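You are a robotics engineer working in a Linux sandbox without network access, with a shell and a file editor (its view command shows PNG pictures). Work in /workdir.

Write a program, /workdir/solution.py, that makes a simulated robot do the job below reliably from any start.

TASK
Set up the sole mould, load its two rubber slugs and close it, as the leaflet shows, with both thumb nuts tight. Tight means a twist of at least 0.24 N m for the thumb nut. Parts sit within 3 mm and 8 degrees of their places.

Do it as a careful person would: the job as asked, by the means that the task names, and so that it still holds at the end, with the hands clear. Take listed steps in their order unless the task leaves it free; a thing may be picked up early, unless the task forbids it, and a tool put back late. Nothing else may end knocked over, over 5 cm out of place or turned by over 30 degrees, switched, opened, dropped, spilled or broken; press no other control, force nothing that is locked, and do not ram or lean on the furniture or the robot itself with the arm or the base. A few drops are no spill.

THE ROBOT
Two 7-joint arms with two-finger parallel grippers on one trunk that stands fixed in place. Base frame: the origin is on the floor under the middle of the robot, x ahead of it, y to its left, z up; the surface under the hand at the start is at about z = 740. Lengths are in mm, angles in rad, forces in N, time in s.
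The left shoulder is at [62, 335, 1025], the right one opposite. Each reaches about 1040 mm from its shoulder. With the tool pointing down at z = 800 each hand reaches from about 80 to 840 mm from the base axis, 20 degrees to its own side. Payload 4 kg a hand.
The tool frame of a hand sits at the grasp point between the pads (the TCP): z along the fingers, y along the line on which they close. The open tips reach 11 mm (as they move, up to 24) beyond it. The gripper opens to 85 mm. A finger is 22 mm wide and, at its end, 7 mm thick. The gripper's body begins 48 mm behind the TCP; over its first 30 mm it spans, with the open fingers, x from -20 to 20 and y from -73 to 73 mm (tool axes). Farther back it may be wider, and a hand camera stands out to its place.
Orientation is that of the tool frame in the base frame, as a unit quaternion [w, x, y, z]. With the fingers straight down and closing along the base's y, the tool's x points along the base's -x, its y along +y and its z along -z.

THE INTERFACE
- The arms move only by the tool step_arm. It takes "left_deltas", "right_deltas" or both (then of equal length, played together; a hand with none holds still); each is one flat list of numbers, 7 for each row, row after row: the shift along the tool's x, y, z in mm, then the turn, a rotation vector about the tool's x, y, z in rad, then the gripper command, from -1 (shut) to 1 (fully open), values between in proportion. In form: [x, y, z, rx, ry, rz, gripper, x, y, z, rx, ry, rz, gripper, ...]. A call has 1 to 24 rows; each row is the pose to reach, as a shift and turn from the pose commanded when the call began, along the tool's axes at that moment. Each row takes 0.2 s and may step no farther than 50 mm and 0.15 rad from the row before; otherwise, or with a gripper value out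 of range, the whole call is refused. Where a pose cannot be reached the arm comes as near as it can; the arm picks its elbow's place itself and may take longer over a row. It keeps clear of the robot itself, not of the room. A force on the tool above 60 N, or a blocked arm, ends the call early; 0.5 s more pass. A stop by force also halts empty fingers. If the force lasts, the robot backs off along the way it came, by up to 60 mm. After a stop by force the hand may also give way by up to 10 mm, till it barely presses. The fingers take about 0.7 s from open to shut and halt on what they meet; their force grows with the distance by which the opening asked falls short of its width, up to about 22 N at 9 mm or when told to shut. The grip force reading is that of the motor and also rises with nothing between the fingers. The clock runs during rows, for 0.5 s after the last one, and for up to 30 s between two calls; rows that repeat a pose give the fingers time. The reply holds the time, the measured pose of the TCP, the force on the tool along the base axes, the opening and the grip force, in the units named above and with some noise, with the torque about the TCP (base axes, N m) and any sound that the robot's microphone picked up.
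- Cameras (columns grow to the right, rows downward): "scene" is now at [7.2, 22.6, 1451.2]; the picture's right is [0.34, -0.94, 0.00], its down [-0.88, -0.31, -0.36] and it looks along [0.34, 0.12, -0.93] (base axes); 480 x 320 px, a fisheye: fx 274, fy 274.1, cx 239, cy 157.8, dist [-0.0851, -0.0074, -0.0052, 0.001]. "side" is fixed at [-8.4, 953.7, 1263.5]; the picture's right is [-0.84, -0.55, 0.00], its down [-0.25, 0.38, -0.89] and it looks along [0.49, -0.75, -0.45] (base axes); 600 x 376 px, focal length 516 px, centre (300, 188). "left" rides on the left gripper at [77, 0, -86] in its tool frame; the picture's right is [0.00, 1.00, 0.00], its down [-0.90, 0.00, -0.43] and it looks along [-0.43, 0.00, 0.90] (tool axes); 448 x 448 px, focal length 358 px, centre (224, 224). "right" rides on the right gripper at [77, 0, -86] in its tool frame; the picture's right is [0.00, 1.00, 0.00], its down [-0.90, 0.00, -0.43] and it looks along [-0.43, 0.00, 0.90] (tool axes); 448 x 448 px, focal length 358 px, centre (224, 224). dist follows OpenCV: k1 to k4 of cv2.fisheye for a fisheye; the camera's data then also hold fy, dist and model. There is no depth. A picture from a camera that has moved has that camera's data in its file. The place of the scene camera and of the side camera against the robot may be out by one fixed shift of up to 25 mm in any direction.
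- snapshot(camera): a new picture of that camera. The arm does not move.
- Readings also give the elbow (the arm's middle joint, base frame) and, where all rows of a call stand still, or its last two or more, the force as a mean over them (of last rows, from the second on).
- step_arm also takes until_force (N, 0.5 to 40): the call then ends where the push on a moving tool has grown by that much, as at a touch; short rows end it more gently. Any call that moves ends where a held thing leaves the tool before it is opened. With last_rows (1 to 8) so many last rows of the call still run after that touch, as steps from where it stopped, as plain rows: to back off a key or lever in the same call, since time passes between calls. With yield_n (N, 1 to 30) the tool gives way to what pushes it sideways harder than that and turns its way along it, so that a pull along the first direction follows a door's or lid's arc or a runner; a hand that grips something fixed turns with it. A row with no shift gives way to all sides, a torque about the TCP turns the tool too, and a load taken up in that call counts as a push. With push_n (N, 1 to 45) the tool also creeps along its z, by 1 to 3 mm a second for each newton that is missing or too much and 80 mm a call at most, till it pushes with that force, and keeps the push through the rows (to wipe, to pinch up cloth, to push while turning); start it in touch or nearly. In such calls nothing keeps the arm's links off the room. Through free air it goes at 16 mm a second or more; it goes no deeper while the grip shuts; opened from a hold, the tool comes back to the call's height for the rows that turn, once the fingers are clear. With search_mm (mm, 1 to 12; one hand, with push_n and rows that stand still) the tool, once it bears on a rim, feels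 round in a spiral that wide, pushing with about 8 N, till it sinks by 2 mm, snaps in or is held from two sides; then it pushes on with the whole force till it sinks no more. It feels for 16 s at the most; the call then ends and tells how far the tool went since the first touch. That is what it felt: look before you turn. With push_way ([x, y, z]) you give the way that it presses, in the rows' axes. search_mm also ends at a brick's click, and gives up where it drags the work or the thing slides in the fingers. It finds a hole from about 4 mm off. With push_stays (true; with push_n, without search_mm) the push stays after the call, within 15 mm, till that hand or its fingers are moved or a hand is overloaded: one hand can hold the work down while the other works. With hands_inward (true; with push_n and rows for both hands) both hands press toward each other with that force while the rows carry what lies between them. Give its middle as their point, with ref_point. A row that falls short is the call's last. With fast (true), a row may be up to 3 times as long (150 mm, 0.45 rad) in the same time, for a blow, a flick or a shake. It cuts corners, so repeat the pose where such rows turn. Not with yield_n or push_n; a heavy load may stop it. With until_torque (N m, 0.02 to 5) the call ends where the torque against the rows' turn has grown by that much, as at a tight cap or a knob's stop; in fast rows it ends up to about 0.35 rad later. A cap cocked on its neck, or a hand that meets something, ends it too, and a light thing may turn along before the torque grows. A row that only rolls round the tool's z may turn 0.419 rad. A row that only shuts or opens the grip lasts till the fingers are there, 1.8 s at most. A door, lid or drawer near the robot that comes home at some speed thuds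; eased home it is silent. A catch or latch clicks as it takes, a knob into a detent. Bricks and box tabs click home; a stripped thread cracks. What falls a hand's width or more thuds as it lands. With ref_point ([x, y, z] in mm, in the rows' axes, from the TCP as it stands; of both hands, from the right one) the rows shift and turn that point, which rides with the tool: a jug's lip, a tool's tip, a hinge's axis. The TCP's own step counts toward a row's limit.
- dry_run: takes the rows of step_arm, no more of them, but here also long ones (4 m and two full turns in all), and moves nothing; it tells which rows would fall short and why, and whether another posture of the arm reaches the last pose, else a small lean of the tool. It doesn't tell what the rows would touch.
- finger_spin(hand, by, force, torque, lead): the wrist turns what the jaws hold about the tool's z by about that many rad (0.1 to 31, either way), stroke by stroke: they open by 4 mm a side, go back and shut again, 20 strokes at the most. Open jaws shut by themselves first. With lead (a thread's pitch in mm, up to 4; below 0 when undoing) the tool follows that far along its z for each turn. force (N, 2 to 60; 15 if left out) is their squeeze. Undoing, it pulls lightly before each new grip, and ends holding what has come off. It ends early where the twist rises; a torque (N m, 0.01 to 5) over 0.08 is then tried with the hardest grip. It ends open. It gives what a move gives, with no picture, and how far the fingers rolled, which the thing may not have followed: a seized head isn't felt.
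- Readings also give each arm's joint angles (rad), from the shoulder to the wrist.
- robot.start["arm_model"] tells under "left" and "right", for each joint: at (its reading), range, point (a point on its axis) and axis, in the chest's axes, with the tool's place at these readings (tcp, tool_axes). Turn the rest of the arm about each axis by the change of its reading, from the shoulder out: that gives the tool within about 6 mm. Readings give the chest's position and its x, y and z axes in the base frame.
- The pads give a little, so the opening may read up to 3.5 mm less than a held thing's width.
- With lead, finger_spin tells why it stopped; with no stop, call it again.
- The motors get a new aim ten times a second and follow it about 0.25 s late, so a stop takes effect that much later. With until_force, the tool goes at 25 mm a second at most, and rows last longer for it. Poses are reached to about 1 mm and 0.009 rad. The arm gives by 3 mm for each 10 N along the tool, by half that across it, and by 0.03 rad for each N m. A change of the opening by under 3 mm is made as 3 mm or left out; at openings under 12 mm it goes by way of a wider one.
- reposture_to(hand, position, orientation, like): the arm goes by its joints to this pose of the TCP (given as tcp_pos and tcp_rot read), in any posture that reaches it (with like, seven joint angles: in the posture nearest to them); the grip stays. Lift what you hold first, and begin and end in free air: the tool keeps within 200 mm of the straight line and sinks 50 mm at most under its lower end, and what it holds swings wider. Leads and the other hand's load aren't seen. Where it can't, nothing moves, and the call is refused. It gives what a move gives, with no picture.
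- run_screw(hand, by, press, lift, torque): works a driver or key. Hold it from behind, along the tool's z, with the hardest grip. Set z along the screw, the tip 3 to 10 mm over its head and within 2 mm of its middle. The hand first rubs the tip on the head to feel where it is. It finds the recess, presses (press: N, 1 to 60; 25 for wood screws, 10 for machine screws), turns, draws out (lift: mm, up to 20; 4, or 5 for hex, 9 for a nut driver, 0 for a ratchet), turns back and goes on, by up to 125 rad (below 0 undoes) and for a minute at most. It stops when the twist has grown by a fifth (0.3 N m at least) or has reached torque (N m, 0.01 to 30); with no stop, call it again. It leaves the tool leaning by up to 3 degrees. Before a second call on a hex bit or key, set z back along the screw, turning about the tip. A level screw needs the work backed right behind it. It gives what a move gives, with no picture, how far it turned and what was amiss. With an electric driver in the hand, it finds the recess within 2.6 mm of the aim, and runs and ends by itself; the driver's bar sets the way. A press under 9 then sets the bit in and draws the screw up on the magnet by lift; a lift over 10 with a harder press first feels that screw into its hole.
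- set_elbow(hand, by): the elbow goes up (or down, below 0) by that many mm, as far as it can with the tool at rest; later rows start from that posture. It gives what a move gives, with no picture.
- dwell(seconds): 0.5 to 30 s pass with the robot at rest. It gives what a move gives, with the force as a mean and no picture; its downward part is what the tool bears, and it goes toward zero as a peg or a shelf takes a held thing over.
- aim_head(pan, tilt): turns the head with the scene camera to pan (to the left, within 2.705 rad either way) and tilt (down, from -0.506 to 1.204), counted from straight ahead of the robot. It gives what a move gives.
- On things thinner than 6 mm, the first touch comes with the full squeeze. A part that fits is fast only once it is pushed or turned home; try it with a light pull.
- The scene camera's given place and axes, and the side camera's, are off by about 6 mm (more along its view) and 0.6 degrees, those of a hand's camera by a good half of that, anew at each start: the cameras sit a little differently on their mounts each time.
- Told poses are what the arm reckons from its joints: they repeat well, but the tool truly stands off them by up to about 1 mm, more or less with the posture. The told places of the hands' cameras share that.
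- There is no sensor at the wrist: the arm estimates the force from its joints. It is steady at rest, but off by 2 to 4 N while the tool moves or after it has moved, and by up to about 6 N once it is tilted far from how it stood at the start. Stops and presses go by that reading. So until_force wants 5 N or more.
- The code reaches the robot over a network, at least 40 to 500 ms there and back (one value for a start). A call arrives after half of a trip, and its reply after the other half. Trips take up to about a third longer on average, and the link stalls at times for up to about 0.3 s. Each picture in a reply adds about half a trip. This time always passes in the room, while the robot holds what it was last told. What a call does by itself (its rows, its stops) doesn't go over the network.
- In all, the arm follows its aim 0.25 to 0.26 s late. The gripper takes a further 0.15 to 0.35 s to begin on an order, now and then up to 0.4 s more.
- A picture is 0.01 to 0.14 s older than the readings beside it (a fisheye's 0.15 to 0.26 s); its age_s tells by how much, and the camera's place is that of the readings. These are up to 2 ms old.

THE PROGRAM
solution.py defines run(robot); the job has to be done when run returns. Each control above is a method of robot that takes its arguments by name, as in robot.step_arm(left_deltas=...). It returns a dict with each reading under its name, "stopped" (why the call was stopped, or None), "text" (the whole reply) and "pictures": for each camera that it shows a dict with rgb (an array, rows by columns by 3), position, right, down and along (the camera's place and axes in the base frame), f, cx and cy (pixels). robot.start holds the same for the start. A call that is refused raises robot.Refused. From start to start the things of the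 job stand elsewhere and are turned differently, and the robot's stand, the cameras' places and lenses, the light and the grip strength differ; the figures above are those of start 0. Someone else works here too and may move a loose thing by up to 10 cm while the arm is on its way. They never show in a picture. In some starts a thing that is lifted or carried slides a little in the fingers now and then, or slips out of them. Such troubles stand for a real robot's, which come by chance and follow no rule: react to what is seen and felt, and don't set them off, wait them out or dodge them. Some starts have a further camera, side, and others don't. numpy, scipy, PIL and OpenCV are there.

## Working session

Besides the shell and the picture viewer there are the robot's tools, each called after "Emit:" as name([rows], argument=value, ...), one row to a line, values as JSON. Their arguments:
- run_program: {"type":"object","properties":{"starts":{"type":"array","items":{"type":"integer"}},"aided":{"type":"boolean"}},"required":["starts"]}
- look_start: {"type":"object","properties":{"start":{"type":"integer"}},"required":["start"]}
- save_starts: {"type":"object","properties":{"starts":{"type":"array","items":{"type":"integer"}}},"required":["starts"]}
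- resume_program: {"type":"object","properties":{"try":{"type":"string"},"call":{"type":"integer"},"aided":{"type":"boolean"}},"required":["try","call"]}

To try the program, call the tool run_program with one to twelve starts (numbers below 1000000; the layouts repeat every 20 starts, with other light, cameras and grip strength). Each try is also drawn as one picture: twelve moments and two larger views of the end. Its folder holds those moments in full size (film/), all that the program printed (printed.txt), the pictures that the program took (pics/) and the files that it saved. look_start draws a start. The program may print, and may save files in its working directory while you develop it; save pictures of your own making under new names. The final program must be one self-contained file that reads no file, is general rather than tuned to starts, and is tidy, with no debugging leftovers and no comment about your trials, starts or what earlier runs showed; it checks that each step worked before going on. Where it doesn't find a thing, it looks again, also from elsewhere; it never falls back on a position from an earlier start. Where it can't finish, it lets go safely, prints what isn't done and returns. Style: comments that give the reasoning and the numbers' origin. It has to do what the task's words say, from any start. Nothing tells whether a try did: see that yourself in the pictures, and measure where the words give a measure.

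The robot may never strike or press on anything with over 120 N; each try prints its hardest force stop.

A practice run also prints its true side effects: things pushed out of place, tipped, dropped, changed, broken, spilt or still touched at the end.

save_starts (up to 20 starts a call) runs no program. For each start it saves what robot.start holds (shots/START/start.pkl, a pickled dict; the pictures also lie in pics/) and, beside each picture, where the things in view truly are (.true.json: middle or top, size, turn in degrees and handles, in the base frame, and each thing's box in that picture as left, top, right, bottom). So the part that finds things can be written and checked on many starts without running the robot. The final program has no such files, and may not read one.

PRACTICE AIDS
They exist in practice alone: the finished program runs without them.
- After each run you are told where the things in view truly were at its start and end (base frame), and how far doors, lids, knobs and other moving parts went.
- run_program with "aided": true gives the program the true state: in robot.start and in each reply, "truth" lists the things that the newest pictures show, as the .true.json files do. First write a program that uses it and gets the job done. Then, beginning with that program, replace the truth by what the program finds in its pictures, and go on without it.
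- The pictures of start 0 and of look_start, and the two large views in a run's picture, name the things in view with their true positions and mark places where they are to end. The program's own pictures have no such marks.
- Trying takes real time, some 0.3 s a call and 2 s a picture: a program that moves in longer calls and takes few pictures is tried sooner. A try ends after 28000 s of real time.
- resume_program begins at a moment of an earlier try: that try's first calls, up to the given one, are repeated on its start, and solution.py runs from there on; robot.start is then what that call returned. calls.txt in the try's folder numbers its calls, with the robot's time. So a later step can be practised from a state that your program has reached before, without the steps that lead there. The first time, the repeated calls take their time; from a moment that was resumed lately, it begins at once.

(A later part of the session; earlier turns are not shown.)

```bash
cd /workdir; sed -n 800,1210p solution.py
```

```text
    cells = np.argwhere((values == cv2.dilate(values, disc)) & (values > 0.12))
    return sorted(map(tuple, cells), key=lambda cell: -values[cell])[:count]


def lay_pins(relief, spots):
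    """Poses of a guide pin on its side, for rows of x, y and heading.

    It often leans on an edge, so each gets the slope that lets it sink lowest.
    """
    along, slopes = np.linspace(-26, 26, 14), np.array(sorted(range(-38, 39, 2), key=abs))
    headings = spin(spots[:, 2:] * UP)
    ground = relief.under(spots[:, None, :2] + along[:, None] * headings[:, None, :2, 0])
    heights = (ground[:, None] - np.outer(np.tan(np.radians(slopes)), along)).max(-1) + 5 / np.cos(np.radians(slopes))
    poses = np.tile(np.eye(4), (len(spots), 1, 1))
    poses[:, :3, :3] = headings @ spin(np.outer(90 - slopes, (0, 1, 0)))[heights.argmin(1)]
    poses[:, :3, 3] = np.c_[spots[:, :2], heights.min(1)]
    return poses


def streaks(views, poses):
    """How clearly a streak fills the whole barrel of each guide pin, and stops beside it and at its ends.

    Its flanks mirror the ground, which leaves it no outline to match. Seen
    end on it hardly shines, so such views count less.
    """
    # 36 probes on it, 20 beside it and 12 beyond it: along the pin, across it, and towards the camera.
    probes = np.array([*itertools.product(np.linspace(-25.5, 25.5, 12), (-2.5, 0, 2.5), [4.5]),
                       *itertools.product(np.linspace(-24, 24, 5), (-7, -5, 5, 7), [0]),
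                       *itertools.product((-35, -32, -29, 29, 32, 35), (-1.5, 1.5), [4.5])])
    places, ways, total, count = poses[:, :3, 3], poses[:, :3, 2], 0, 0
    for view in views:
        across = np.cross(ways, unit(view.pose[:3, 3] - places))
        axes = np.stack([ways, unit(across), np.cross(unit(across), ways)], axis=1)
        _, whole, seen = view.pixels(apply(inv(view.pose), places[:, None] + probes @ axes))
        weight = np.where(np.arange(len(probes)) < 36, seen, seen[:, :36].mean(1, keepdims=True))
        weight *= dot(across, across)[:, None]
        total, count = total + weight * view.colour("streak")[whole[..., 1], whole[..., 0]], count + weight
    on, beside, beyond = np.split(total / np.maximum(count, 0.5), (36, 56), axis=1)
    on = np.sort(on.reshape(-1, 12, 3).mean(2)) @ np.linspace(1 / 6, 0, 12)  # its dullest stretches count most
    return (on - 0.7 * beside.mean(1) - 0.6 * beyond.mean(1)) / (0.4 + 0.6 * on)


def fallen_pins(views, relief, free):
    """Likely poses of a guide pin on its side, from every heading at each free cell that shines."""
    shines = np.max([colour_map("streak", views, np.dstack([relief.grid, relief.under(relief.grid, margin) + 7]))
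                     for margin in (0, 12)], axis=0)
    cells = free & (shines > 0.15)
    best, poses = np.zeros(free.shape, np.float32), np.tile(np.eye(4), (*free.shape, 1, 1))
    for yaw in range(0, 180, 8):
        tried, values = np.zeros_like(poses), np.zeros_like(best)
        tried[cells] = lay_pins(relief, at_height(relief.grid[cells], yaw))
        values[cells] = streaks(views, tried[cells])
        poses[values > best], best = tried[values > best], np.maximum(best, values)
    return [poses[cell] for cell in peaks(best, relief.disc(15), 6)]


def settle_pin(views, guess, ground):
    """A random search, ever closer round the best spots so far."""
    spots = np.r_[guess[:2, 3], heading(guess[:3, 2])][None]
    for spread in (4, 2, 1, 0.5):
        parents = spots[RANDOM.integers(len(spots), size=600)]
        spots = np.vstack([spots, parents + RANDOM.normal(size=(600, 3)) * (1, 1, 2) * spread])
        values = streaks(views, lay_pins(ground, spots))
        spots = spots[np.argsort(-values)[:12]]
    T = lay_pins(ground, spots[:1])[0]
    # With what little outline there is, a pin adds up to over 0.86; lettering or a strip of mat stays under 0.8.
    outline = refine(GUIDE_PIN, views, T, stiffness((1, 1, 0.5, 1, 1, 1)), scale=2.2)[1]
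    return Thing(GUIDE_PIN, T, 0.58 * (values.max() + outline))


def guesses(shape, rest, views, relief, free):
    """Likely poses on the free cells of a relief: where a map of the thing's colour fits its plan."""
    if shape is GUIDE_PIN and on_side(rest):
        return fallen_pins(views, relief, free)
    skin = apply(rest, shape.skin[shape.skin[:, 3:] @ rest[2, :3] > 0.7, :3])
    level = relief.floor() + shape.depth(rest)
    period = 180 if on_side(rest) else shape.repeats
    reach = max(norm(skin[:, :2]).max(), 1)
    colour = "streak" if shape is GUIDE_PIN else shape.colour
    colour = free * colour_map(colour, views, np.dstack([relief.grid, level + skin[:, 2].mean()]))
    best, yaws = np.zeros((2, *level.shape), np.float32)
    half = int(reach / relief.step) + 4
    for yaw in np.arange(0, max(period, 1), np.clip(400 / reach, 4, 30)):
        inside = np.zeros((2 * half + 1,) * 2, np.float32)
        inside[tuple((np.rint(apply(turn(z=yaw), skin)[:, :2] / relief.step).astype(int) + half).T)] = 1
        inside = cv2.morphologyEx(inside, cv2.MORPH_CLOSE, relief.disc(shape.step * 0.6))
        beside = cv2.dilate(inside, relief.disc(10)) - cv2.dilate(inside, relief.disc(4))
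        values = cv2.filter2D(colour, -1, inside / inside.sum() - 0.7 * beside / beside.sum())
        yaws[values > best], best = yaw, np.maximum(best, values)
    return [shift(*relief.grid[cell], level[cell]) @ turn(z=yaws[cell]) @ rest
            for cell in peaks(best, relief.disc(np.clip(reach / 2, 6, 20)), 4 if shape.repeats else 10)]


def tumbled(shape, views, held, others):
    """Likely poses of a half or the lid that fell from about the pose held, and may be propped up anyhow.

    A random search, in which each pose is let down until it touches and is rated by its outline.
    """
    ground = Relief(others, around(held[:3, 3], 320), 2)
    points = thinned(shape.edges[:, :3], 150)
    poses, values = held[None], np.zeros(1)
    for spread, scale in [(1, 6)] * 50 + [(0.2, 5)] * 10 + [(0.1, 4)] * 3:
        seeds = np.repeat(held[None], 1500, axis=0) if spread == 1 else poses[RANDOM.integers(len(poses), size=1500)]
        steps = RANDOM.standard_t(5, (1500, 6)) * (45, 45, 0, 22, 16, 14) * spread
        seeds = stepped(seeds, steps @ np.kron(np.eye(2), held[:3, :3]).T)
        seeds[:, 2, 3] -= ground.headroom(seeds, points, 0)
        edges = thinned(shape.edges, 70)
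        seen, distance = np.concatenate([view.match(edges, seeds)[:2] for view in views], axis=2)
        # Of a pose that is mostly out of sight, the few edges left may fit by chance.
        poses, values = np.r_[poses, seeds], np.r_[values, dot(seen, agreement(distance, scale)) / (seen.sum(1) + 30)]
        best = np.argsort(-values)[:200]
        poses, values = poses[best], values[best]
    return [best_of(shape, views, poses[i::3], FREE) for i in range(3)]


def score(outline, tint):
    return outline * min(1.0, 0.25 + 1.5 * tint)


def levelled(T):
    """The nearest pose with one of the thing's own axes straight up or down."""
    axis = T[:3, 2]
    T = pose(T[:3, 3], spin(swing(axis, unit(axis * ((1, 1, 0) if on_side(T) else UP)))) @ T[:3, :3])
    return T @ turn(z=wrap(4 * heading(T[2])) / 4) if on_side(T) else T


def wrong_face(thing, views):
    """Whether a plate lies the other way up than its pose says, which its outline hardly tells.

    Tread and size mark give the middle of the upper face a contrast of 0.3
    or more; the plain underside has under 0.15, once its sheen is taken off.
    """
    patch = np.array(list(itertools.product(np.arange(-7.5, 8, 0.75), repeat=2))) + PLATES[thing.shape]
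    for view in views[::-1]:
        facing = unit(apply(inv(thing.pose), view.pose[:3, 3]))[2]
        points = apply(thing.pose, at_height(patch, 10 * (facing > 0)) - thing.shape.origin)
        _, whole, seen = view.pixels(apply(inv(view.pose), points))
        if seen.mean() > 0.8 and abs(facing) > 0.4:
            image = cv2.GaussianBlur(view.image[..., 1].astype(np.float32), (0, 0), 0.7)
            levels, ramp = image[whole[seen, 1], whole[seen, 0]], at_height(patch[seen], 1)
            dark, bright = np.percentile(levels / (ramp @ np.linalg.lstsq(ramp, levels, rcond=None)[0]), (7, 93))
            return (dark < 0.78 * bright) != (facing > 0)
    return False


def in_hole(shape, T, others):
    return shape in (CORE_PIN, GUIDE_PIN) and not on_side(T) and any(
        (norm(apply(other.pose, other.shape.holes)[:, :2] - T[:2, 3]) < 4).any() for other in others)


def settle(shape, views, guess, others):
    """Search round a rough pose for a thing that rests on the table or on the others.

    Height and lean show poorly in a picture, but a thing must have support:
    it lies flat on one of the levels under it or leans across a step.
    """
    ground = Relief(others, around(guess[:3, 3], shape.radius + 45), 1.5)
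    if shape is GUIDE_PIN and on_side(guess):
        return settle_pin(views, guess, ground)
    points = np.vstack([shape.edges[:, :3], shape.skin[:, :3]])
    flat, n, slack = levelled(guess), 24 if shape.repeats == 0 else 80, 2 + shape.radius / 15
    near = norm(ground.grid - guess[:2, 3]) < shape.radius + 4
    found = []

    def seeds_round(T, count, tilt):
        seeds = scatter(T, count, (slack, slack, 0, tilt, tilt, 6))
        if shape.repeats == 360 or (on_side(flat) and shape is NUT):
            seeds[1::2] = seeds[1::2] @ turn(*180 * flat[2, :3])  # end for end
        return seeds

    levels, cells = np.unique(np.r_[ground.floor()[near], ground.height[near]].round(1), return_counts=True)
    for level in levels[cells > 0.08 * cells.sum()]:
        seeds = seeds_round(raised(flat, level + shape.depth(flat) - flat[2, 3]), n, 0)
        T, *ratings = refine(shape, views, best_of(shape, views, seeds, FLAT), FLAT)
        # It needs its middle over the level and nothing higher under it.
        sunk = 0 if in_hole(shape, T, others) else np.percentile(ground.under(apply(T, points)), 85) - level
        fault = max(sunk, level - ground.under(T[:3, 3], int(shape.radius / 4) + 1))
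        found.append(Thing(shape, T, score(*ratings) + 0.04 - 0.02 * max(fault, 0)))
    if np.ptp(ground.height[near]) > 2:
        seeds = np.r_[seeds_round(guess, n, 3), seeds_round(flat, 4 * n, 6 if shape.radius > 60 else 22)]
        seeds[1:, 2, 3] -= ground.headroom(seeds[1:], points, 0)
        T, *ratings = refine(shape, views, best_of(shape, views, seeds, FREE), FREE)
        placed = apply(T, points)
        air = placed[:, 2] - ground.under(placed, 2)
        feet = cv2.convexHull(placed[air < max(air.min(), 0) + 3.5, :2].astype(np.float32))
        toppling = -cv2.pointPolygonTest(feet, tuple(T[:2, 3]), True)
        # A large part may have a pin or a stud standing close beside it, or in one of its holes.
        core, share = apply(T, 0.85 * points), 95 if shape.radius > 60 else 100
        sunk = 0 if in_hole(shape, T, others) else np.percentile(ground.under(core) - core[:, 2], share)
        found.append(Thing(shape, T, score(*ratings) - 0.02 * max(air.min() - 1, 2 * sunk - 2, toppling / 2 - 1, 0)))
    return max(found, key=lambda thing: thing.score)


def sighting(view, edges, T, known, error):
    """A pose in the camera's axes and the root of its weight; error adds what the picture cannot tell."""
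    weight, _, moved = [a[0] for a in pull(view, edges, T[None], 0.7)[:3]]
    spread = np.linalg.inv(moved.T * weight @ moved + known) + np.diag(np.repeat(error, 3)) ** 2
    return view, inv(view.pose) @ T, np.linalg.inv(np.linalg.cholesky(spread))


def sight_pads(hand, views):
    """Where the hand's own open fingers stand from its camera. In the mean of many pictures only they are sharp."""
    view = View({**views[-1].picture, "rgb": np.mean([view.image for view in views], axis=0)}, hand)
    view.tool, view.depth[:] = views[-1].tool, 5000
    edges, known = pad_edges(np.mean([view.width for view in views])), stiffness((5, 5, 5, 0.3, 0.3, 0.3))
    poses = fit([view], [edges], scatter(view.tool, 400, (4, 4, 4, 0, 0, 0)), known, (8, 6, 4, 3, 2, 1.5, 1, 1))
    ratings = agreement(view.match(edges, poses)[1], 1.5).mean(1)
    if ratings.max() < 0.5:
        raise Trouble(f"the {hand.side} camera does not make out its fingers")
    hand.pads = sighting(view, edges, poses[ratings.argmax()], known, (0.1, 0.3))
    hand.camera = inv(hand.pads[1])


def calibrate(hands, views, fixtures):
    """Solve for the cameras' seats on their mounts together with the places of some fixtures.

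    A mount is out by some 3 mm and 0.35 degrees. The pads fix it near the
    fingers. Farther off, each picture tells where a fixture stands from the
    camera, and pictures from different sides agree only if the mount is right.
    """
    loose, sightings = stiffness((8, 8, 8, 0.7, 0.7, 2)), []
    for (i, thing), view in itertools.product(enumerate(fixtures), views):
        if shown(view, thing) > 0.7:
            seeds = scatter(thing.pose, 40, (4, 4, 2, 0, 0, 0.5))
            T, outline, _ = refine(thing.shape, [view], best_of(thing.shape, [view], seeds, loose), loose)
            if outline > 0.45:
                sightings.append((i, *sighting(view, unhidden(thing.shape, T, view), T, loose, (0.7, 0.1))))

    def unpack(x):
        steps = np.zeros((len(fixtures), 6))
        steps[:, [0, 1, 5]] = x[12:].reshape(-1, 3)
        mounts = [pose(row[:3], spin(row[3:])) for row in x[:12].reshape(2, 6)]
        return ({hand: hand.told_camera @ mount for hand, mount in zip(hands, mounts)},
                stepped(np.array([thing.pose for thing in fixtures]), steps))

    def misses(x):
        cameras, poses = unpack(x)
        pairs = [(poses[i], *rest) for i, *rest in sightings] + [(hand.pads[0].tool, *hand.pads) for hand in hands]
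        return np.concatenate([x[:12] / np.tile([4, 4, 4, 0.3, 0.3, 0.3], 2), x[12:] / 20] + [
            root @ offsets((view.tool @ cameras[view.hand] @ seen)[None], T[None])[0] for T, view, seen, root in pairs])

    errors = [inv(hand.told_camera) @ hand.camera for hand in hands]
    x = np.concatenate([np.r_[E[:3, 3], rotvec(E[:3, :3])] for E in errors] + [np.zeros(3 * len(fixtures))])
    cameras, poses = unpack(least_squares(misses, x, loss="cauchy", f_scale=2).x)
    for hand in hands:
        hand.camera = cameras[hand]
    for thing, T in zip(fixtures, poses):
        thing.pose = T


def sight_rim(view, T, diameter):
    """By how much a level hole lies off the place T where it is expected."""
    rim = Shape("rim", None, 1.2).mark(circle(diameter / 2, n=32), 0).edges
    found = fit([view], [rim], T[None], stiffness((0.8, 0.8, 0.02, 0.01, 0.01, 0.01)), (3, 2, 1.5, 1.2, 1.2))
    seen, distance = view.match(rim, found)[:2]
    return (found[0, :3, 3] - T[:3, 3]) * ((seen * agreement(distance, 1.8)).mean() > 0.2)


def search(shape, views, guess, spread, n):
    """Find a large, flat fixture near a guess."""
    near = best_views(views, Thing(shape, guess), 7)
    if not near:
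        return Thing(shape, guess, 0.0)
    skin = thinned(shape.skin[shape.skin[:, 5] > 0.7], 100)
    # A long edge fits at many places along it, so each direction is then searched by itself.
    for x, y, yaw in ((spread, spread, 4), (2.4 * spread, 1, 0.3), (1, spread / 2, 1)):
        seeds = scatter(guess, 10 * n, (x, y, 0, 0, 0, yaw), guess[:3, :3])
        tinted, area = np.sum([view.tint(shape, skin, seeds) for view in near], axis=0)
        seeds = np.r_[guess[None], seeds[np.argsort(-tinted / (area + 20))[:n]], seeds[1:n]]
        guess = best_of(shape, near, seeds, FLAT, scale=3)
    T, *ratings = refine(shape, near, guess, FLAT, scale=3)
    return Thing(shape, T, score(*ratings))


def find_base(views):
    """The base, or None. It is known by its red stripe, and may lie on either side of it."""
    relief = Relief([])
    found = [search(BASE, views, guess @ flip, 8, 15) for flip in (np.eye(4), shift(y=-120) @ turn(z=180))
             for guess in guesses(BASE, np.eye(4), views, relief, relief.height > 0)]
    return max((thing for thing in found if thing.score > 0.5), key=lambda thing: thing.score, default=None)


class Scene:
    def __init__(self):
        self.fixtures = []  # base, mats, racks, leaflet
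        self.fitted = {}    # for each filled seat, its part
        self.loose = []
        self.missed = []    # things that a closer look did not find
        self.rim = None     # the table's edges, as lines with outward normals

    def things(self, without=None):
        return [thing for thing in (*self.fixtures, *self.fitted.values(), *self.loose) if thing is not without]

    def kind(self, shape):
        """The loose things of a shape, the surest first."""
        return sorted((thing for thing in self.loose if thing.shape is shape), key=lambda thing: -thing.score)

    def fixture(self, shape):
        return next((thing for thing in self.fixtures if thing.shape is shape), None)

    def draw(self, views, things):
        for view in views:
            view.clear()
            for thing in things:
                if thing.shape is not MAT:
                    view.draw(thing.shape.solids, thing.pose)

    def on_table(self, points, margin=0):
        return np.all([points[..., :2] @ line[:2] + line[2] < -margin for line in self.rim], axis=0)

    def find_fixtures(self, hands, views):
        """Find the table's edges and the base, then the rest of the station round it."""
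        def beside(shape, x, y, z, spread, n):
            guess = raised(self.mould(), TABLE - self.mould()[2, 3]) @ shift(x, y, z) @ pose(shape.origin)
            thing = search(shape, views, guess, spread, n)
            if thing.score < 0.35:
                raise Trouble(f"the {shape.name} is not in sight")
            return thing

        self.draw(views, [])
        relief = Relief([])
        green = colour_map("table", views, np.dstack([relief.grid, relief.height])) > 0.5
        green = cv2.morphologyEx(green.astype(np.uint8), cv2.MORPH_OPEN, relief.disc(12)) > 0
        self.rim = ConvexHull(relief.grid[green]).equations
        base = find_base(views)
        if not base:
            raise Trouble("the mould's base is not in sight")
        self.fixtures = [base]
        # The station keeps its plan; these places, in the mould's axes, are only where each search begins.
        self.fixtures += [beside(CORE_RACK, 290, 30, 9, 8, 40), beside(GUIDE_RACK, 290, 85, 9, 8, 40)]
        calibrate(hands, views, self.fixtures)
        mats = [beside(MAT, x, -40, 0, 15, 50) for x in (-290, 290)]
        rest = Thing(LID_REST, mats[0].pose @ shift(0, 85, 8))
        self.fixtures += [*mats, rest, beside(LEAFLET, 25, 160, 0, 25, 100)]

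    def sharpen(self, hands, views):
        """With pictures from all sides, the cameras' mounts and the fixtures come out to about 1 mm."""
        self.draw(views, [self.fixture(LEAFLET)])
        calibrate(hands, views, self.fixtures[:3])
        for thing in self.fixtures:
            if thing.shape in (MAT, LEAFLET):
                thing.pose = refine(thing.shape, best_views(views, thing, 8), thing.pose, FLAT, scale=2.5)[0]
        self.fixture(LID_REST).pose = self.fixture(MAT).pose @ shift(0, 85, 8)

    def mould(self):
        """The axes in which the parts are drawn."""
        return self.fixture(BASE).pose @ pose(-BASE.origin)

    def move_mould(self, T):
        """The base stands loose; what is fitted goes with it."""
        move = T @ inv(self.fixture(BASE).pose)
        for thing in (self.fixture(BASE), *self.fitted.values()):
            thing.pose = move @ thing.pose

    def racked_pins(self):
        """Where guide pins would stand in the racks; pictures have to confirm them."""
        return [Thing(GUIDE_PIN, rack.pose @ shift(x, y, GUIDE_PIN.origin[2] - rack.shape.origin[2]))
                for rack in self.fixtures if rack.shape is GUIDE_RACK for x, y in RACK_HOLES]

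    def discover(self, views, shapes, area=TABLE_AREA, held=None):
        """Add the things of these shapes that the views show in an area; one may have fallen from the pose held."""
        self.draw(views, self.things())
        # Parts of like colour and size compete for the same patch; large ones go first.
        for (colour, _), alike in itertools.groupby(shapes, lambda shape: (shape.colour, shape.repeats == 0)):
            relief = Relief(self.things(), area)
            taken = self.things() + [Thing(HANDLE, thing.pose) for thing in self.things() if thing.shape is LID]
            taken = [thing for thing in taken if thing.shape.colour == colour or thing.shape is LEAFLET]
            free = (Relief(taken, area).under(relief.grid, 4) == TABLE) & self.on_table(relief.grid)
            found = []
            for shape in alike:
                rough = [guess for rest in rests(shape) for guess in guesses(shape, rest, views, relief, free)]
                if held is not None and shape.radius > 60:
                    rough += tumbled(shape, views, held, self.things())
                for guess in rough:
                    near = best_views(views, Thing(shape, guess))
                    if near:
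                        found.append(settle(shape, near, guess, self.things()))
            found = [thing for thing in found
                     if not any(other.shape is thing.shape and other.overlaps(thing) for other in self.fitted.values())]
            # A guide pin is too slim to have landed on its end, unless in a hole.
            found = [thing for thing in found if thing.shape is not GUIDE_PIN or on_side(thing.pose)
                     or in_hole(GUIDE_PIN, thing.pose, self.things())]
            for thing in found:
                # One picture alone leaves much room for a chance likeness.
                thing.score -= 0.25 * max(1.4 - sum(shown(view, thing) for view in views), 0)
                # Any strip of their colour looks like these on edge, and a place that has misled once may do so again.
                thing.score -= 0.15 * ((thing.shape in (COLLAR, *PLATES, *ON_BACK) and on_side(thing.pose)) + sum(
                    other.shape is thing.shape and norm(other.place - thing.place) < 12 for other in self.missed))
            for thing in sorted(found, key=lambda thing: -thing.score):
                rivals = [other for other in self.loose if other.overlaps(thing)]
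                minor = all(other.shape.radius < thing.shape.radius / 2 for other in rivals)
                if minor and self.on_table(thing.place, 5):
                    if thing.score > max([0.5] + [other.score for other in rivals]):
                        self.loose = [other for other in self.loose if other not in rivals] + [thing]
                        for view in views:
                            view.draw(thing.shape.solids, thing.pose)


# ----------------------------------------------------------------------------
# The arms
# ----------------------------------------------------------------------------
UPPER_ARM, FOREARM, HAND_LENGTH = 421.0, 314.4, 309.4  # between the joints of arm_model
ROW_TURN = 7.0  # 24 such rows stay under half a turn, where a rotation vector would wrap


def surface(solids, step):
    """Points on the faces of some solids, about step apart."""
    points = []
    for solid in solids:
        spans = zip(solid.corners.min(0), solid.corners.max(0))
        grid = np.array(list(itertools.product(*[np.linspace(a, b, int((b - a) / step) + 2) for a, b in spans])))
```

```bash
cd /workdir; sed -n 1210,1725p solution.py
```

```text
        grid = np.array(list(itertools.product(*[np.linspace(a, b, int((b - a) / step) + 2) for a, b in spans])))
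        outside = grid @ solid.planes[:, :3].T + solid.planes[:, 3]
        nearest = grid - outside.max(1, keepdims=True) * solid.planes[outside.argmax(1), :3]
        points += [solid.corners, nearest[abs(outside.max(1)) < step / 2.5]]
    return np.unique(np.vstack(points).round(1), axis=0)


# Palm, motor housing, camera and wrist in tool axes, measured in pictures of the hand.
BODY = surface([block((-20, 20), (-25, 25), (-79, -47)), block((-53, 40), (-38, 38), (-127, -79)),
                block((40, 99), (-16, 16), (-127, -79)), block((-50, 80), (-50, 50), (-360, -127))], 25)


@functools.lru_cache(None)
def finger_points(width):
    solids = finger_solids(width)
    return surface(solids[0::3] + solids[1::3], 7), surface(solids[2::3], 14)


def finger_room(relief, poses, width, margin):
    """Least height of the fingers over all that is within margin of them, for each pose.

    The points on the links are so far apart that a stud would fit between them, so these get more.
    """
    pads, links = finger_points(round(width))
    return np.minimum(relief.headroom(poses, pads, margin), relief.headroom(poses, links, margin + 4.5))


def headroom(relief, poses, width, margin):
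    """The same for the whole hand."""
    return np.minimum(finger_room(relief, poses, width, margin), relief.headroom(poses, BODY, margin + 9) - 5)


def straight(start, end, step):
    distance, angle = gap(start, end)
    n = int(max(distance / step, angle / ROW_TURN)) + 1
    return [blend(start, end, (i + 1) / n) for i in range(n)]


def flight(start, end, via, extra_turn):
    """Poses from start to end, turning evenly about the vertical; at a via point the fingers hang down."""
    places = np.array([start[:3, 3], *via, end[:3, 3]])
    leans = np.array([swing(-UP, start[:3, 2]), *[np.zeros(3) for _ in via], swing(-UP, end[:3, 2])])
    upright = spin(-leans[0]) @ start[:3, :3]
    yaw = wrap(heading(spin(-leans[-1]) @ end[:3, 0]) - heading(upright[:, 0])) + extra_turn
    rows = np.maximum(norm(np.diff(places, axis=0)) / 35, norm(np.diff(leans, axis=0)) / 4) + 0.01
    knots = np.r_[0, np.cumsum(rows)] / rows.sum()
    fastest = abs(yaw) + (norm(np.diff(leans, axis=0)) / np.diff(knots)).max()
    s = np.linspace(0, 1, int(max(rows.sum(), fastest / ROW_TURN)) + 2)
    places, leans = [np.transpose([np.interp(s, knots, column) for column in a.T]) for a in (places, leans)]
    poses = np.tile(np.eye(4), (len(s), 1, 1))
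    poses[:, :3, 3], poses[:, :3, :3] = places, spin(leans) @ spin(np.outer(s * yaw, UP)) @ upright
    return poses


class Hand:
    def __init__(self, robot, side):
        self.robot, self.side = robot, side
        self.sign = sign = 1 if side == "left" else -1
        self.shoulder = np.add(robot.start["chest position"], (62, 335 * sign, 0))
        self.park = pose((300, 580 * sign, 1020)) @ turn(z=-90) @ DOWN  # beyond the other hand's reach
        self.barred = []  # poses at which the arm has stuck
        self.opening = 85.0
        self.load, self.span = None, 0.0  # the thing in the fingers, with its pose in tool axes, and its width
        self.read(robot.start)
        # A picture's told place strays from the told tool by up to 1.6 mm, so the camera is reckoned from the tool.
        picture = robot.start["pictures"][side]
        axes = Rotation.from_matrix(np.transpose([picture[axis] for axis in ("right", "down", "along")]))
        self.told_camera = self.camera = inv(self.pose) @ pose(picture["position"], axes.as_matrix())
        self.gains, self.pads = np.ones(3, np.float32), None

    def read(self, reply, aim=None):
        """Take the readings, and keep track of the commanded pose, from which all rows count.

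        After an early end it is only known to be near the measured one. Joint
        friction scatters single readings by 0.5 mm, so later ones are averaged in.
        """
        def reading(name):
            return np.array(reply[f"{self.side}_{name}"], float)

        self.pose = pose(reading("tcp_pos"), Rotation.from_quat(np.roll(reading("tcp_rot"), -1)).as_matrix())
        self.width, self.elbow, self.joints = float(reading("gripper_width")), reading("elbow"), reading("joint angles")
        self.readings = 0 if aim is None else self.readings + 1
        self.aim = self.pose if aim is None else blend(aim, self.pose, max(1 / self.readings, 0.2))

    def posture(self, poses):
        """With the elbow up: its place, the wrist's distance, and the angles of the last three joints."""
        x, z = poses[..., :3, 0], poses[..., :3, 2]
        wrist = poses[..., :3, 3] - HAND_LENGTH * z - self.shoulder
        out, d = unit(wrist), np.clip(norm(wrist), 110, 735)[..., None]
        along = (UPPER_ARM ** 2 - FOREARM ** 2 + d ** 2) / (2 * d)
        elbow = along * out + np.sqrt(UPPER_ARM ** 2 - along ** 2) * unit(UP - out * out[..., 2:])
        forearm = unit(wrist - elbow)
        hinge = np.cross(forearm, z)
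        roll = angle_between(np.cross(z, hinge), x) * np.where(dot(hinge, x) < 0, self.sign, -self.sign)
        return (elbow + self.shoulder, norm(wrist), angle_between(hinge, np.cross(UP, out)),
                angle_between(forearm, z), roll)

    def strain(self, poses, with_roll=True):
        """0 for an easy pose, 1 near the arm's limits.

        The elbow's range allows 245 to 735 mm from shoulder to wrist; the wrist
        bends by 117 degrees and rolls by 175, and is singular when straight.
        The other arm, when parked, stands upright at its shoulder and its hand.
        """
        elbow, distance, twist, bend, roll = self.posture(poses)
        place, wrist = poses[..., :3, 3], poses[..., :3, 3] - HAND_LENGTH * poses[..., :3, 2]
        apart = np.min([norm(point[..., :2] - post[:2] * (1, -1)) for post in (self.shoulder, self.park[:3, 3])
                        for point in (place, wrist, (wrist + elbow) / 2)], axis=0)
        terms = [(distance - 640) / 80, (330 - distance) / 70, (twist - 50) / 40, (bend - 95) / 17, (35 - bend) / 20,
                 (abs(roll) - 110) / 42 * with_roll, (230 - apart) / 60, 0 * roll]
        for T in self.barred:
            terms.append(2 - norm(place - T[:3, 3]) / 60 - angle_between(poses[..., :3, 0], T[:3, 0]) / 40)
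        return np.max(terms, axis=0)

    def play(self, poses, **options):
        """Run through poses, one to a row. Returns False if the arm did not get to the last."""
        for i in range(0, len(poses), 24):
            some = np.array(poses[i:i + 24])
            moves = inv(self.aim) @ some
            rows = np.c_[moves[:, :3, 3], np.radians(rotvec(moves[:, :3, :3])), [self.opening / 42.5 - 1] * len(some)]
            reply = self.robot.step_arm(**{f"{self.side}_deltas": rows.ravel().tolist()}, **options)
            early = reply["stopped"] or "push_n" in options or any("reach" in key for key in reply)
            self.read(reply, None if early else some[-1])
            if self.load and self.width < self.span - 5:
                raise Dropped(f"the {self.load.shape.name} left the fingers")
            if early:
                return False
        return True

    def move(self, goal, step=15):
        """A short straight move through free air."""
        for _ in range(3):
            self.play(straight(self.aim, goal, step) + [goal])
            distance, angle = gap(self.pose, goal)
            if distance < 0.9 and angle < 0.6:
                return
            self.aim, self.readings = self.pose, 1
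        if distance > 3 or angle > 2:
            raise Trouble(f"the {self.side} arm does not get to its pose")

    def feel(self, goal, force):
        """Go slowly to goal; True if something was met on the way. Short rows end it gently."""
        return not self.play(straight(self.aim, goal, 2.5), until_force=force)

    def sink(self, goal, force, slow=()):
        """Go straight down on to goal; True if something was met on the way.

        A stop takes effect 0.25 s late, so rows are short near the heights in slow, where a touch is likely.
        """
        heights = [self.aim[2, 3] - goal[2, 3]]
        while heights[-1] > 0:
            heights.append(max(heights[-1] - (1.2 if any(-3 < heights[-1] - h < 5 for h in slow) else 3.5), 0))
        return not self.play([raised(goal, height) for height in heights], until_force=force)

    def grip(self, opening):
        self.opening = min(opening, 85.0)
        self.play([self.aim])

    def route(self, start, end, relief, load, width, roll=None):
        """Poses that go up, across and down, no higher than needed; None if the arm cannot follow any.

        A load is carried low, so that a slip does no harm, but 40 mm up, which
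        clears all but the tallest parts wherever they may have been put.
        Empty fingers stay above those too. The wrist's roll, where it has been
        read, tells which way round the hand must turn to stay off its stop.
        """
        limit = max(1.1, *(self.strain(np.array([start, end]), False) + 0.1))
        middle = (start[:3, 3] + end[:3, 3]) / 2
        detours = [[middle + (x, y, 0)] for x in (0, -120, 120, -240) for y in (0, -120, 120)]
        found = []
        for via in [[]] + detours:
            for extra_turn in (0, 360, -360):
                poses = flight(start, end, via, extra_turn)
                rolls = np.degrees(np.unwrap(np.radians(self.posture(poses)[-1])))
                rolls = abs(rolls + (0 if roll is None else 360 * round((roll - rolls[0]) / 360)))
                if rolls[-1] > 180 or rolls.max() > max(155, rolls[0], rolls[-1]) + 8:
                    continue
                if load:
                    points = apply(load.pose, load.shape.edges[::2, :3])
                    room = np.minimum(relief.headroom(poses, points, 21), headroom(relief, poses, width, 21))
                    lift = np.maximum(14 - room, TABLE + 40 - (poses[:, 2, :3] @ points.T + poses[:, 2, 3:]).min(1))
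                else:
                    lift = np.maximum(20 - headroom(relief, poses, width, 21), TABLE + 100 - poses[:, 2, 3])
                apart = abs(np.subtract.outer(*[np.arange(len(poses))] * 2))
                poses[:, 2, 3] = (poses[:, 2, 3] + np.maximum(lift, 0) - 15 * np.maximum(apart - 1, 0)).max(1)
                if self.strain(poses, False).max() < limit:
                    found.append((len(poses) + lift.max() / 5, poses))
            if found and not via and lift.max() < 130:
                break
        if not found:
            return None
        poses = min(found, key=lambda entry: entry[0])[1]
        # The arm follows a row late; a repeated pose keeps it from cutting the corners.
        return straight(start, poses[0], 30) + list(poses) + [poses[-1]] + straight(poses[-1], end, 25) + [end]

    def travel(self, goal, relief):
        trail = [self.aim]
        for _ in range(3):
            poses = self.route(self.aim, goal, relief, self.load, self.width, np.degrees(self.joints[6]))
            if poses is None:
                break
            arrived = self.play(poses)
            # The arm lets its elbow drift, and then meets limits that it need not.
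            if norm(self.posture(self.pose)[0] - self.elbow) > 70:
                self.read(self.robot.set_elbow(hand=self.side, by=200), self.aim if arrived else None)
            if arrived:
                distance, angle = gap(self.pose, goal)
                return self.move(goal) if distance > 0.9 or angle > 0.6 else None
            trail += poses[:np.argmin([np.dot(gap(T, self.pose), (1, 5)) for T in poses])] + [self.aim]
        # The way it came is the one sure way out of a corner.
        if len(trail) > 1:
            self.barred.append(self.pose)
            self.play([T for a, b in zip(trail[::-1], trail[-2::-1]) for T in straight(a, b, 45)])
        raise Trouble(f"the {self.side} arm finds no way")

    @property
    def parked(self):
        return gap(self.pose, self.park)[0] < 10

    def retire(self, relief):
        """Go to the parking place. An upper arm that is twisted round would soon run its shoulder into a stop."""
        if not self.parked:
            self.travel(self.park, relief)
        if abs(self.joints[2]) > 1.4:
            self.read(self.robot.reposture_to(
                hand=self.side, position=self.park[:3, 3].tolist(),
                orientation=np.roll(Rotation.from_matrix(self.park[:3, :3]).as_quat(), 1).tolist(),
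                like=[-0.8, 0.12, 0.0, 1.82, 0.0, 1.2, 0.82 - 1.57 * self.sign]))  # its angles there with the elbow up

    def picture(self):
        return self.robot.snapshot(camera=self.side)["pictures"][self.side]

    def view(self):
        return View(self.picture(), self)

    def viewpoint(self, point, height, relief, sides):
        """The cost and the pose of the best look at a point from that height.

        Sides are the headings in which the camera should best stand off the hand.
        """
        centred = DOWN @ shift(0.477 * height - 77, 0, 86 - height)  # the camera looks 25.5 degrees aslant
        yaws, leans = np.array(list(itertools.product(range(0, 360, 15), (0, -13, 13, -26, 26)))).T
        poses = np.array([pose(point) @ turn(z=yaw + 180) @ turn(y=lean) @ centred for yaw, lean in zip(yaws, leans)])
        cramped = np.maximum(20 - headroom(relief, poses, 85, 21), 0)
        poses[:, 2, 3] += cramped
        sight = point + np.linspace(0.15, 1, 18)[:, None, None] * (poses[:, :3] @ (77, 0, -86, 1) - point)
        hidden = (relief.under(sight, 6) > sight[..., 2] + 5).any(0)
        strain = self.strain(poses)
        costs = (abs(wrap(np.subtract.outer(yaws, sides))).min(1) / 50 + abs(leans) / 26 + (leans < 0) * 0.3
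                 + cramped / 30 + 3 * hidden + np.where(strain < 1, strain, np.inf))
        return costs.min(), poses[costs.argmin()]


# ----------------------------------------------------------------------------
# Which hand takes which part, how, and where to
# ----------------------------------------------------------------------------
class Seat:
    """A place in the mould. A part first meets its pins, or a hole that wide, at the height entry above it."""

    def __init__(self, shape, x, y, z, entry, hole=0):
        self.shape, self.entry, self.hole = shape, entry, hole
        self.pose = shift(x, y, z) @ pose(shape.origin)


# The leaflet's steps. The insert goes first while there is room for the fingers on
# both its sides. Plates and halves are held apart by their play on the pins, or each
# catches on the edge of its neighbour. A nut comes to rest on the start of the thread.
STEPS = [
    [Seat(INSERT, 0, 0, 0, 7)], [Seat(HEEL, -0.4, 0, 0, 7)], [Seat(TOE, 0.5, 0, 0, 7)],
    [Seat(CORE_PIN, x, y, 0, 10, 11) for x, y in CORE_HOLES],
    [Seat(SLUG, x, y, 10, 0) for x, y in ((-43.5, 0), (43.5, 0))],
    [Seat(GUIDE_PIN, x, y, -16, 16, 10.4) for x, y in GUIDE_HOLES],
    [Seat(SILVER, 0, 0.8, 0, 42)], [Seat(RED, 0, -0.8, 0, 42)],
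    [Seat(LID, 0, 0, 26, 34)],
    [Seat(COLLAR, x, y, 34, 26) for x, y in STUDS],
    [Seat(NUT, x, y, 53.5, 6.5) for x, y in STUDS],
]
ON_COLLAR = 44  # the height of a nut that is screwed home

# Where the middle between the fingertips may go (x, y, z as drawn), the heading
# of the pads, the part's width there, and a cost. The tips stay 2 mm or more
# above whatever is beside the part in the mould.
HOLDS = {
    INSERT: [(0, 0, 2, 90, 23.8, 0), (0, 9, 2, 90, 23.8, 0.8), (0, -9, 2, 90, 23.8, 0.8), (0, -0.3, 2, 0, 54, 2.5)],
    HEEL: [(-42, -0.1, 2, 0, 47.6, 0), (-45, 0, 2, 90, 65, 2.5)],
    TOE: [(38, 0.1, 2, 0, 59.1, 0), (45, 3, 2, 90, 65, 2.5)],
    SILVER: [(0, 39.8, 13, 0, 26.5, 0), (-20, 38.6, 13, 0, 27, 1.5), (20, 40.8, 13, 0, 23.5, 1.5),
             (-35, 38.3, 13, 0, 27.5, 4), (35, 41.2, 13, 0, 22, 4)],
    RED: [(0, -40.2, 13, 0, 25.3, 0), (-20, -39.2, 13, 0, 25.5, 1.5), (20, -41, 13, 0, 22.5, 1.5),
          (-35, -38.3, 13, 0, 27.3, 4), (35, -40.2, 13, 0, 23.5, 4)],
    LID: [(0, 0, 26, 0, 16.1, 0)],
    CORE_PIN: [(0, 0, 12.5, 0, 9.9, 0), (0, 0, 16, 0, 9.9, 1), (5, 0, 12.5, 0, 9.9, 1), (-5, 0, 12.5, 0, 9.9, 1)],
    GUIDE_PIN: [(0, 0, 32, 0, 9.9, 0), (0, 0, 43, 0, 9.9, 1)],
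    SLUG: [(0, 0, 2.5, 0, 26, 0), (5, 0, 2.5, 0, 26, 1), (-5, 0, 2.5, 0, 26, 1)],
    COLLAR: [(0, 0, 2, 0, 23.3, 0), (5, 0, 2, 0, 23.3, 1), (-5, 0, 2, 0, 23.3, 1)],
    NUT: [(0, 0, 4, 0, 31.3, 0), (0, 0, 10.5, 0, 31.3, 1.5)],
}
PAD = 11.0  # half a finger's width


class Grip:
    """A way to hold a thing: the tool's pose in the thing's own axes."""

    def __init__(self, tool, width, cost=0.0):
        self.tool, self.width, self.cost = tool, width, cost


def make_grip(shape, x, y, z, yaw, pitch, width, cost):
    """A pitch leans the hand about the line on which it closes."""
    tips = pose(-shape.origin) @ shift(x, y, z) @ turn(z=yaw) @ turn(y=pitch) @ DOWN
    return Grip(tips @ shift(z=-tip(width)), width, cost)


def top_grips(shape):
    return [make_grip(shape, x, y, z + PAD * np.sin(np.radians(abs(pitch))), yaw + back, pitch, width,
                      cost + abs(pitch) / 15)
            for x, y, z, yaw, width, cost in HOLDS[shape] for pitch in (0, -14, 14, -26, 26)
            for back in ((0, 180) if shape.repeats else (0,))]


def side_grips(shape):
    """For a round thing on its side. To stand it up, the hand leans one way in taking it and
    the other way in setting it down; the pads' corners have to clear the table both times."""
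    width, length, found = HOLDS[shape][0][4], shape.size[2], []
    sunk = 16 * (shape is GUIDE_PIN)  # what goes into the base
    for pitch, side in itertools.product((35, 45, 55, 90, 125, 135), (-1, 1)):
        sin, cos = np.sin(np.radians(pitch)), abs(np.cos(np.radians(pitch)))
        beyond = min(width / 2 - 1.2 - PAD * cos, 4 * sin)
        z = length / 2 + np.sign(90 - pitch) * max(sunk + 1.5 + PAD * sin - length / 2, -6 * cos)
        for slide in (0, -10, 10, -18, 18) if sunk else (0, -5, 5) if pitch == 90 else (0,):
            found.append(make_grip(shape, -side * beyond, 0, z + slide, 0, side * pitch, width, 3 + abs(slide) / 10))
    # Where it has rolled against something or into a channel, only its ends are free. The pads
    # may then be off its middle and askew, as long as they still get on to both end faces.
    deepest = min(width / 2 - 1.2, 6)
    for beyond, aside, skew in itertools.product((deepest, 2, 0.5, -0.6), (0, -4, 4, -7, 7, -9.5, 9.5),
                                                 (0, -10, 10, -18, 18) if sunk else (0,)):
        if abs(aside) + 0.4 * abs(skew) < 11.5:
            ends = make_grip(shape, -beyond, 0, length / 2, 0, 90, length, 0).tool
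            cost = 4 + aside ** 2 / 30 + skew ** 2 / 150 + (deepest - beyond) ** 2 / 5
            found += [Grip(ends @ turn(z=way + skew) @ shift(x=aside), length, cost)
                      for way in ((-90, 90) if shape is NUT else (90,))]
    return found


def edge_grips(shape):
    """In the same way a plate is turned over, by two quarter turns with a rest on its edge between them."""
    _, y, _, _, width, _ = next(hold for hold in HOLDS[shape] if hold[3] == 0)
    found = []
    for pitch, side, back in itertools.product((35, 45, 55, 90), (-1, 1), (0, 180)):
        sin, cos = np.sin(np.radians(pitch)), np.cos(np.radians(pitch))
        x = PLATES[shape][0] - side * min(PAD * cos, shape.size[0] / 2 - 1.7 - PAD * cos)
        found.append(make_grip(shape, x, y, 1.3 + PAD * sin, back, -side * pitch if back else side * pitch, width, 4))
    from_below = [Grip(np.diag([1, 1, -1, 1]) @ grip.tool @ np.diag([1, -1, 1, 1]), grip.width, grip.cost)
                  for grip in found + top_grips(shape)]
    return found + from_below


def back_grips(shape):
    """A half on its back is taken by its two faces. It is set down leaning by 42 degrees, where the
    lower finger just clears the table, and tips over by itself: it would balance at 53."""
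    return [Grip(inv(ON_BACK[shape]) @ shift(x, 0, 15 - shape.size[1] / 2) @ turn(z=back) @ DOWN @ shift(z=-tip(26)),
                 26, 3 + abs(x) / 15) for x in (0, -20, 20) for back in (0, 180)]


def twins(shape, T):
    """The poses in which a thing looks as it does in T."""
    if shape.repeats:
        return np.array([T @ turn(z=angle) for angle in range(0, 360, shape.repeats)])
    if 2 < lean(T) < 178:
        T = T @ turn(z=heading(T[2]))  # begin where the fingers close along a level line
    ends = (np.eye(4), UPSIDE_DOWN) if shape is not NUT else (np.eye(4),)
    return np.array([T @ end @ turn(z=angle) for end in ends for angle in range(0, 360, 15)])


def backed_off(tools, distance):
    """Tool poses moved as steeply upwards as the pads can slide along what is between them."""
    closing = tools[..., :3, 1]
    out = tools.copy()
    out[..., :3, 3] += distance * unit(UP - closing * closing[..., 2:])
    return out


class Site:
    """Where a thing is to be taken or left, in any of some poses, with the fingers wider by any of spares."""

    def __init__(self, what, poses, others, spares, cost=0.0, balked=()):
        self.what, self.poses, self.spares, self.balked = what, poses, spares, balked
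        self.costs = np.full(len(poses), cost)
        self.relief = Relief(others, around(poses[0, :3, 3], 130), 1.5)

    def room(self, tools, width):
        """By how much each tool pose may be out before a finger hits something, and the opening for it."""
        best, opening = np.full(len(tools), -1.0), np.zeros(len(tools))
        way = np.vstack([backed_off(tools, distance) for distance in (0, 15, 35)])
        for spare in self.spares:
            alive = finger_room(self.relief, tools, width, 0) > 0.3
            for margin in (0, 1.5, 3, 4.5, 7.5):
                alive &= (finger_room(self.relief, way, width + spare, margin) > 0.3).reshape(3, -1).all(0)
                better = alive & (min(margin, spare / 2) > best)
                best[better], opening[better] = min(margin, spare / 2), width + spare
        return best, opening

    def stances(self, hands, grip, relief):
        """For this grip in each of the poses: the opening, and the cost for each hand (infinite if it won't do)."""
        openings, costs = np.zeros(len(self.poses)), np.full((len(hands), len(self.poses)), np.inf)
        some = np.flatnonzero(self.poses[:, 2, :3] @ grip.tool[:3, 2] < -0.5)
        if len(some):
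            tools = self.poses[some] @ grip.tool
            strains = np.array([np.maximum(hand.strain(tools), hand.strain(raised(tools, 70))) for hand in hands])
            usable = (strains < 1).any(0) & (relief.headroom(tools, BODY, 6) > 5)
            some, tools, strains = some[usable], tools[usable], strains[:, usable]
        if len(some):
            margin, openings[some] = self.room(tools, grip.width)
            cost = self.costs[some] + 5 / (1 + np.maximum(margin, 0)) + 3 * abs(tools[:, 2, 1]) + 1.5 * strains ** 2
            for T in self.balked:
                cost += 3 * ((tools[:, :3, 2] @ T[:3, 2] > 0.96) & (abs(tools[:, :3, 1] @ T[:3, 1]) > 0.9))
            costs[:, some] = np.where((strains < 1) & (margin >= 0), cost, np.inf)
        return openings, costs


class Plan:
    def __init__(self, cost, hand, grip, thing, lying, opening, seat, goal):
        self.cost, self.hand, self.grip, self.thing, self.opening, self.seat = cost, hand, grip, thing, opening, seat
        self.lying, self.goal = lying, goal  # the thing's pose before and after
        self.take, self.leave = lying @ grip.tool, goal @ grip.tool


def cheapest(hands, scene, sources, targets, choice):
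    """The best plan to bring one of the sources to one of the targets by a choice of grips, or None."""
    relief, plans = Relief(scene.things()), []
    for grip in sorted(choice, key=lambda grip: grip.cost):
        if len(plans) > 8 and grip.cost + 1.5 > min(plan.cost for plan in plans):
            break
        takes = [(site, *site.stances(hands, grip, relief)) for site in sources]
        takes = [take for take in takes if np.isfinite(take[-1]).any()]
        leaves = [(site, *site.stances(hands, grip, relief)) for site in targets if takes]
        for (source, openings, first), (target, _, second) in itertools.product(takes, leaves):
            tools, ends = source.poses @ grip.tool, target.poses @ grip.tool
            for hand, taking, leaving in zip(hands, first, second):
                if np.isfinite(taking.min() + leaving.min()):
                    # Small turns and short ways are preferred, so a hand keeps to the plan that it has begun.
                    costs = (grip.cost + taking + norm(tools[:, :3, 3] - hand.pose[:3, 3]) / 1500
                             + np.minimum(angle_between(tools[:, :3, 0], hand.pose[:3, 0]), 30) / 100)
                    costs = costs[:, None] + leaving + angle_between(tools[:, None, :3, 0], ends[:, :3, 0]) / 300
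                    a, b = np.unravel_index(costs.argmin(), costs.shape)
                    plans.append(Plan(costs[a, b], hand, grip, source.what, source.poses[a], openings[a],
                                      target.what, target.poses[b]))
    for plan in sorted(plans, key=lambda plan: plan.cost)[:20]:
        load = Thing(plan.thing.shape, inv(plan.grip.tool))
        if plan.hand.route(plan.take, raised(plan.leave, 45), Relief(scene.things(plan.thing)), load, plan.grip.width):
            return plan
    return None


def free_sites(hands, scene, thing, rest):
    """Some level, empty places within easy reach of both hands, for a thing to wait in the given attitude."""
    others, shape = scene.things(thing), thing.shape
    relief, mould = Relief(others), scene.mould()
    lowest = cv2.erode(relief.height, relief.disc(6))
    spots = relief.grid[::6, ::6].reshape(-1, 2)
    spots = spots[scene.on_table(spots, shape.radius + 25)]
    reach = np.array([norm(spots - hand.shoulder[:2]) for hand in hands])
    awkward = (np.maximum(reach - 560, 0).sum(0) + 2 * np.maximum(370 - reach, 0).sum(0)) / 100
    sites = []
    for yaw in (0, 90, -90, 180) if shape.repeats else (0,):
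        poses = np.tile(mould @ turn(z=yaw) @ rest, (len(spots), 1, 1))
        level = relief.under(spots)
        poses[:, :3, 3] = np.c_[spots, level + shape.depth(rest)]
        points = shape.edges[::3, :3] @ poses[:, :3, :3].transpose(0, 2, 1) + poses[:, None, :3, 3]
        even = (level < TABLE + 10) & (lowest[relief.cells(points)].min(1) > level - 1)
        crowded = [relief.under(points, margin).max(1) > level + 1 for margin in (12, 24, 39, 60)]
        costs = np.where(even & ~crowded[0], awkward + np.dot((1.5, 0.7, 0.3), crowded[1:]), np.inf)
        costs += abs(yaw) / 90 + norm(spots - thing.place[:2]) / 600 + 0.2 * RANDOM.random(len(spots))
        for _ in range(4):
            i = costs.argmin()
            if np.isfinite(costs[i]):
                turns = [twins(shape, pose(poses[i, :3, 3], spin(angle * UP) @ poses[i, :3, :3]))
                         for angle in (range(0, 360, 45) if on_side(rest) else (0,))]
                sites.append(Site(None, np.vstack(turns), others, (8,), costs[i]))
                costs[norm(spots - spots[i]) < 90] = np.inf
    return sites


def shun_dead_ends(hands, scene, sites, targets, choice):
    """Make those poses of the sites dear from which no grip leads on to a target."""
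    relief, onward = Relief(scene.things()), [np.zeros(len(site.poses), bool) for site in sites]
    for grip in choice:
        able = np.any([np.isfinite(target.stances(hands, grip, relief)[1]).any(1) for target in targets], axis=0)
        for site, good in zip(sites if able.any() else (), onward):
            good |= np.isfinite(site.stances(hands, grip, relief)[1][able]).any(0)
    for site, good in zip(sites, onward):
        site.costs += 8 * ~good


def make_plan(hands, scene, things, seats):
    """Straight into a seat if one grip serves both ends; else to a place from which the next try is easier."""
    shape = things[0].shape
    exact, stages = top_grips(shape), rests(shape)  # a slanting grip is too rough for a seat
    every = exact + (edge_grips(shape) if shape in PLATES else back_grips(shape) if shape in ON_BACK
                     else [] if shape is LID else side_grips(shape))
    if shape is GUIDE_PIN:  # too slim to be stood on the table
        exact, stages = every, stages[1:]
    elif shape in ON_BACK:
        stages = stages[0], blend(*stages, 42 / 90)
    sources = [Site(thing, twins(shape, thing.pose), scene.things(thing), (16, 10, 6), balked=thing.balked)
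               for thing in things]
    others = [thing for thing in scene.things() if thing not in things]
    places = [Site(seat, twins(shape, scene.mould() @ seat.pose), others, (7,)) for seat in seats]
    plan = seats and cheapest(hands, scene, sources, places, exact)
    for source in sources:
        targets, choice = places, exact
        for rest in stages:
            if not plan and (rest is stages[0] or lean(rest) < lean(source.what.pose) + 40):
                sites = free_sites(hands, scene, source.what, rest)
                shun_dead_ends(hands, scene, sites, targets, choice)
                plan, targets, choice = cheapest(hands, scene, [source], sites, every), sites, every
```

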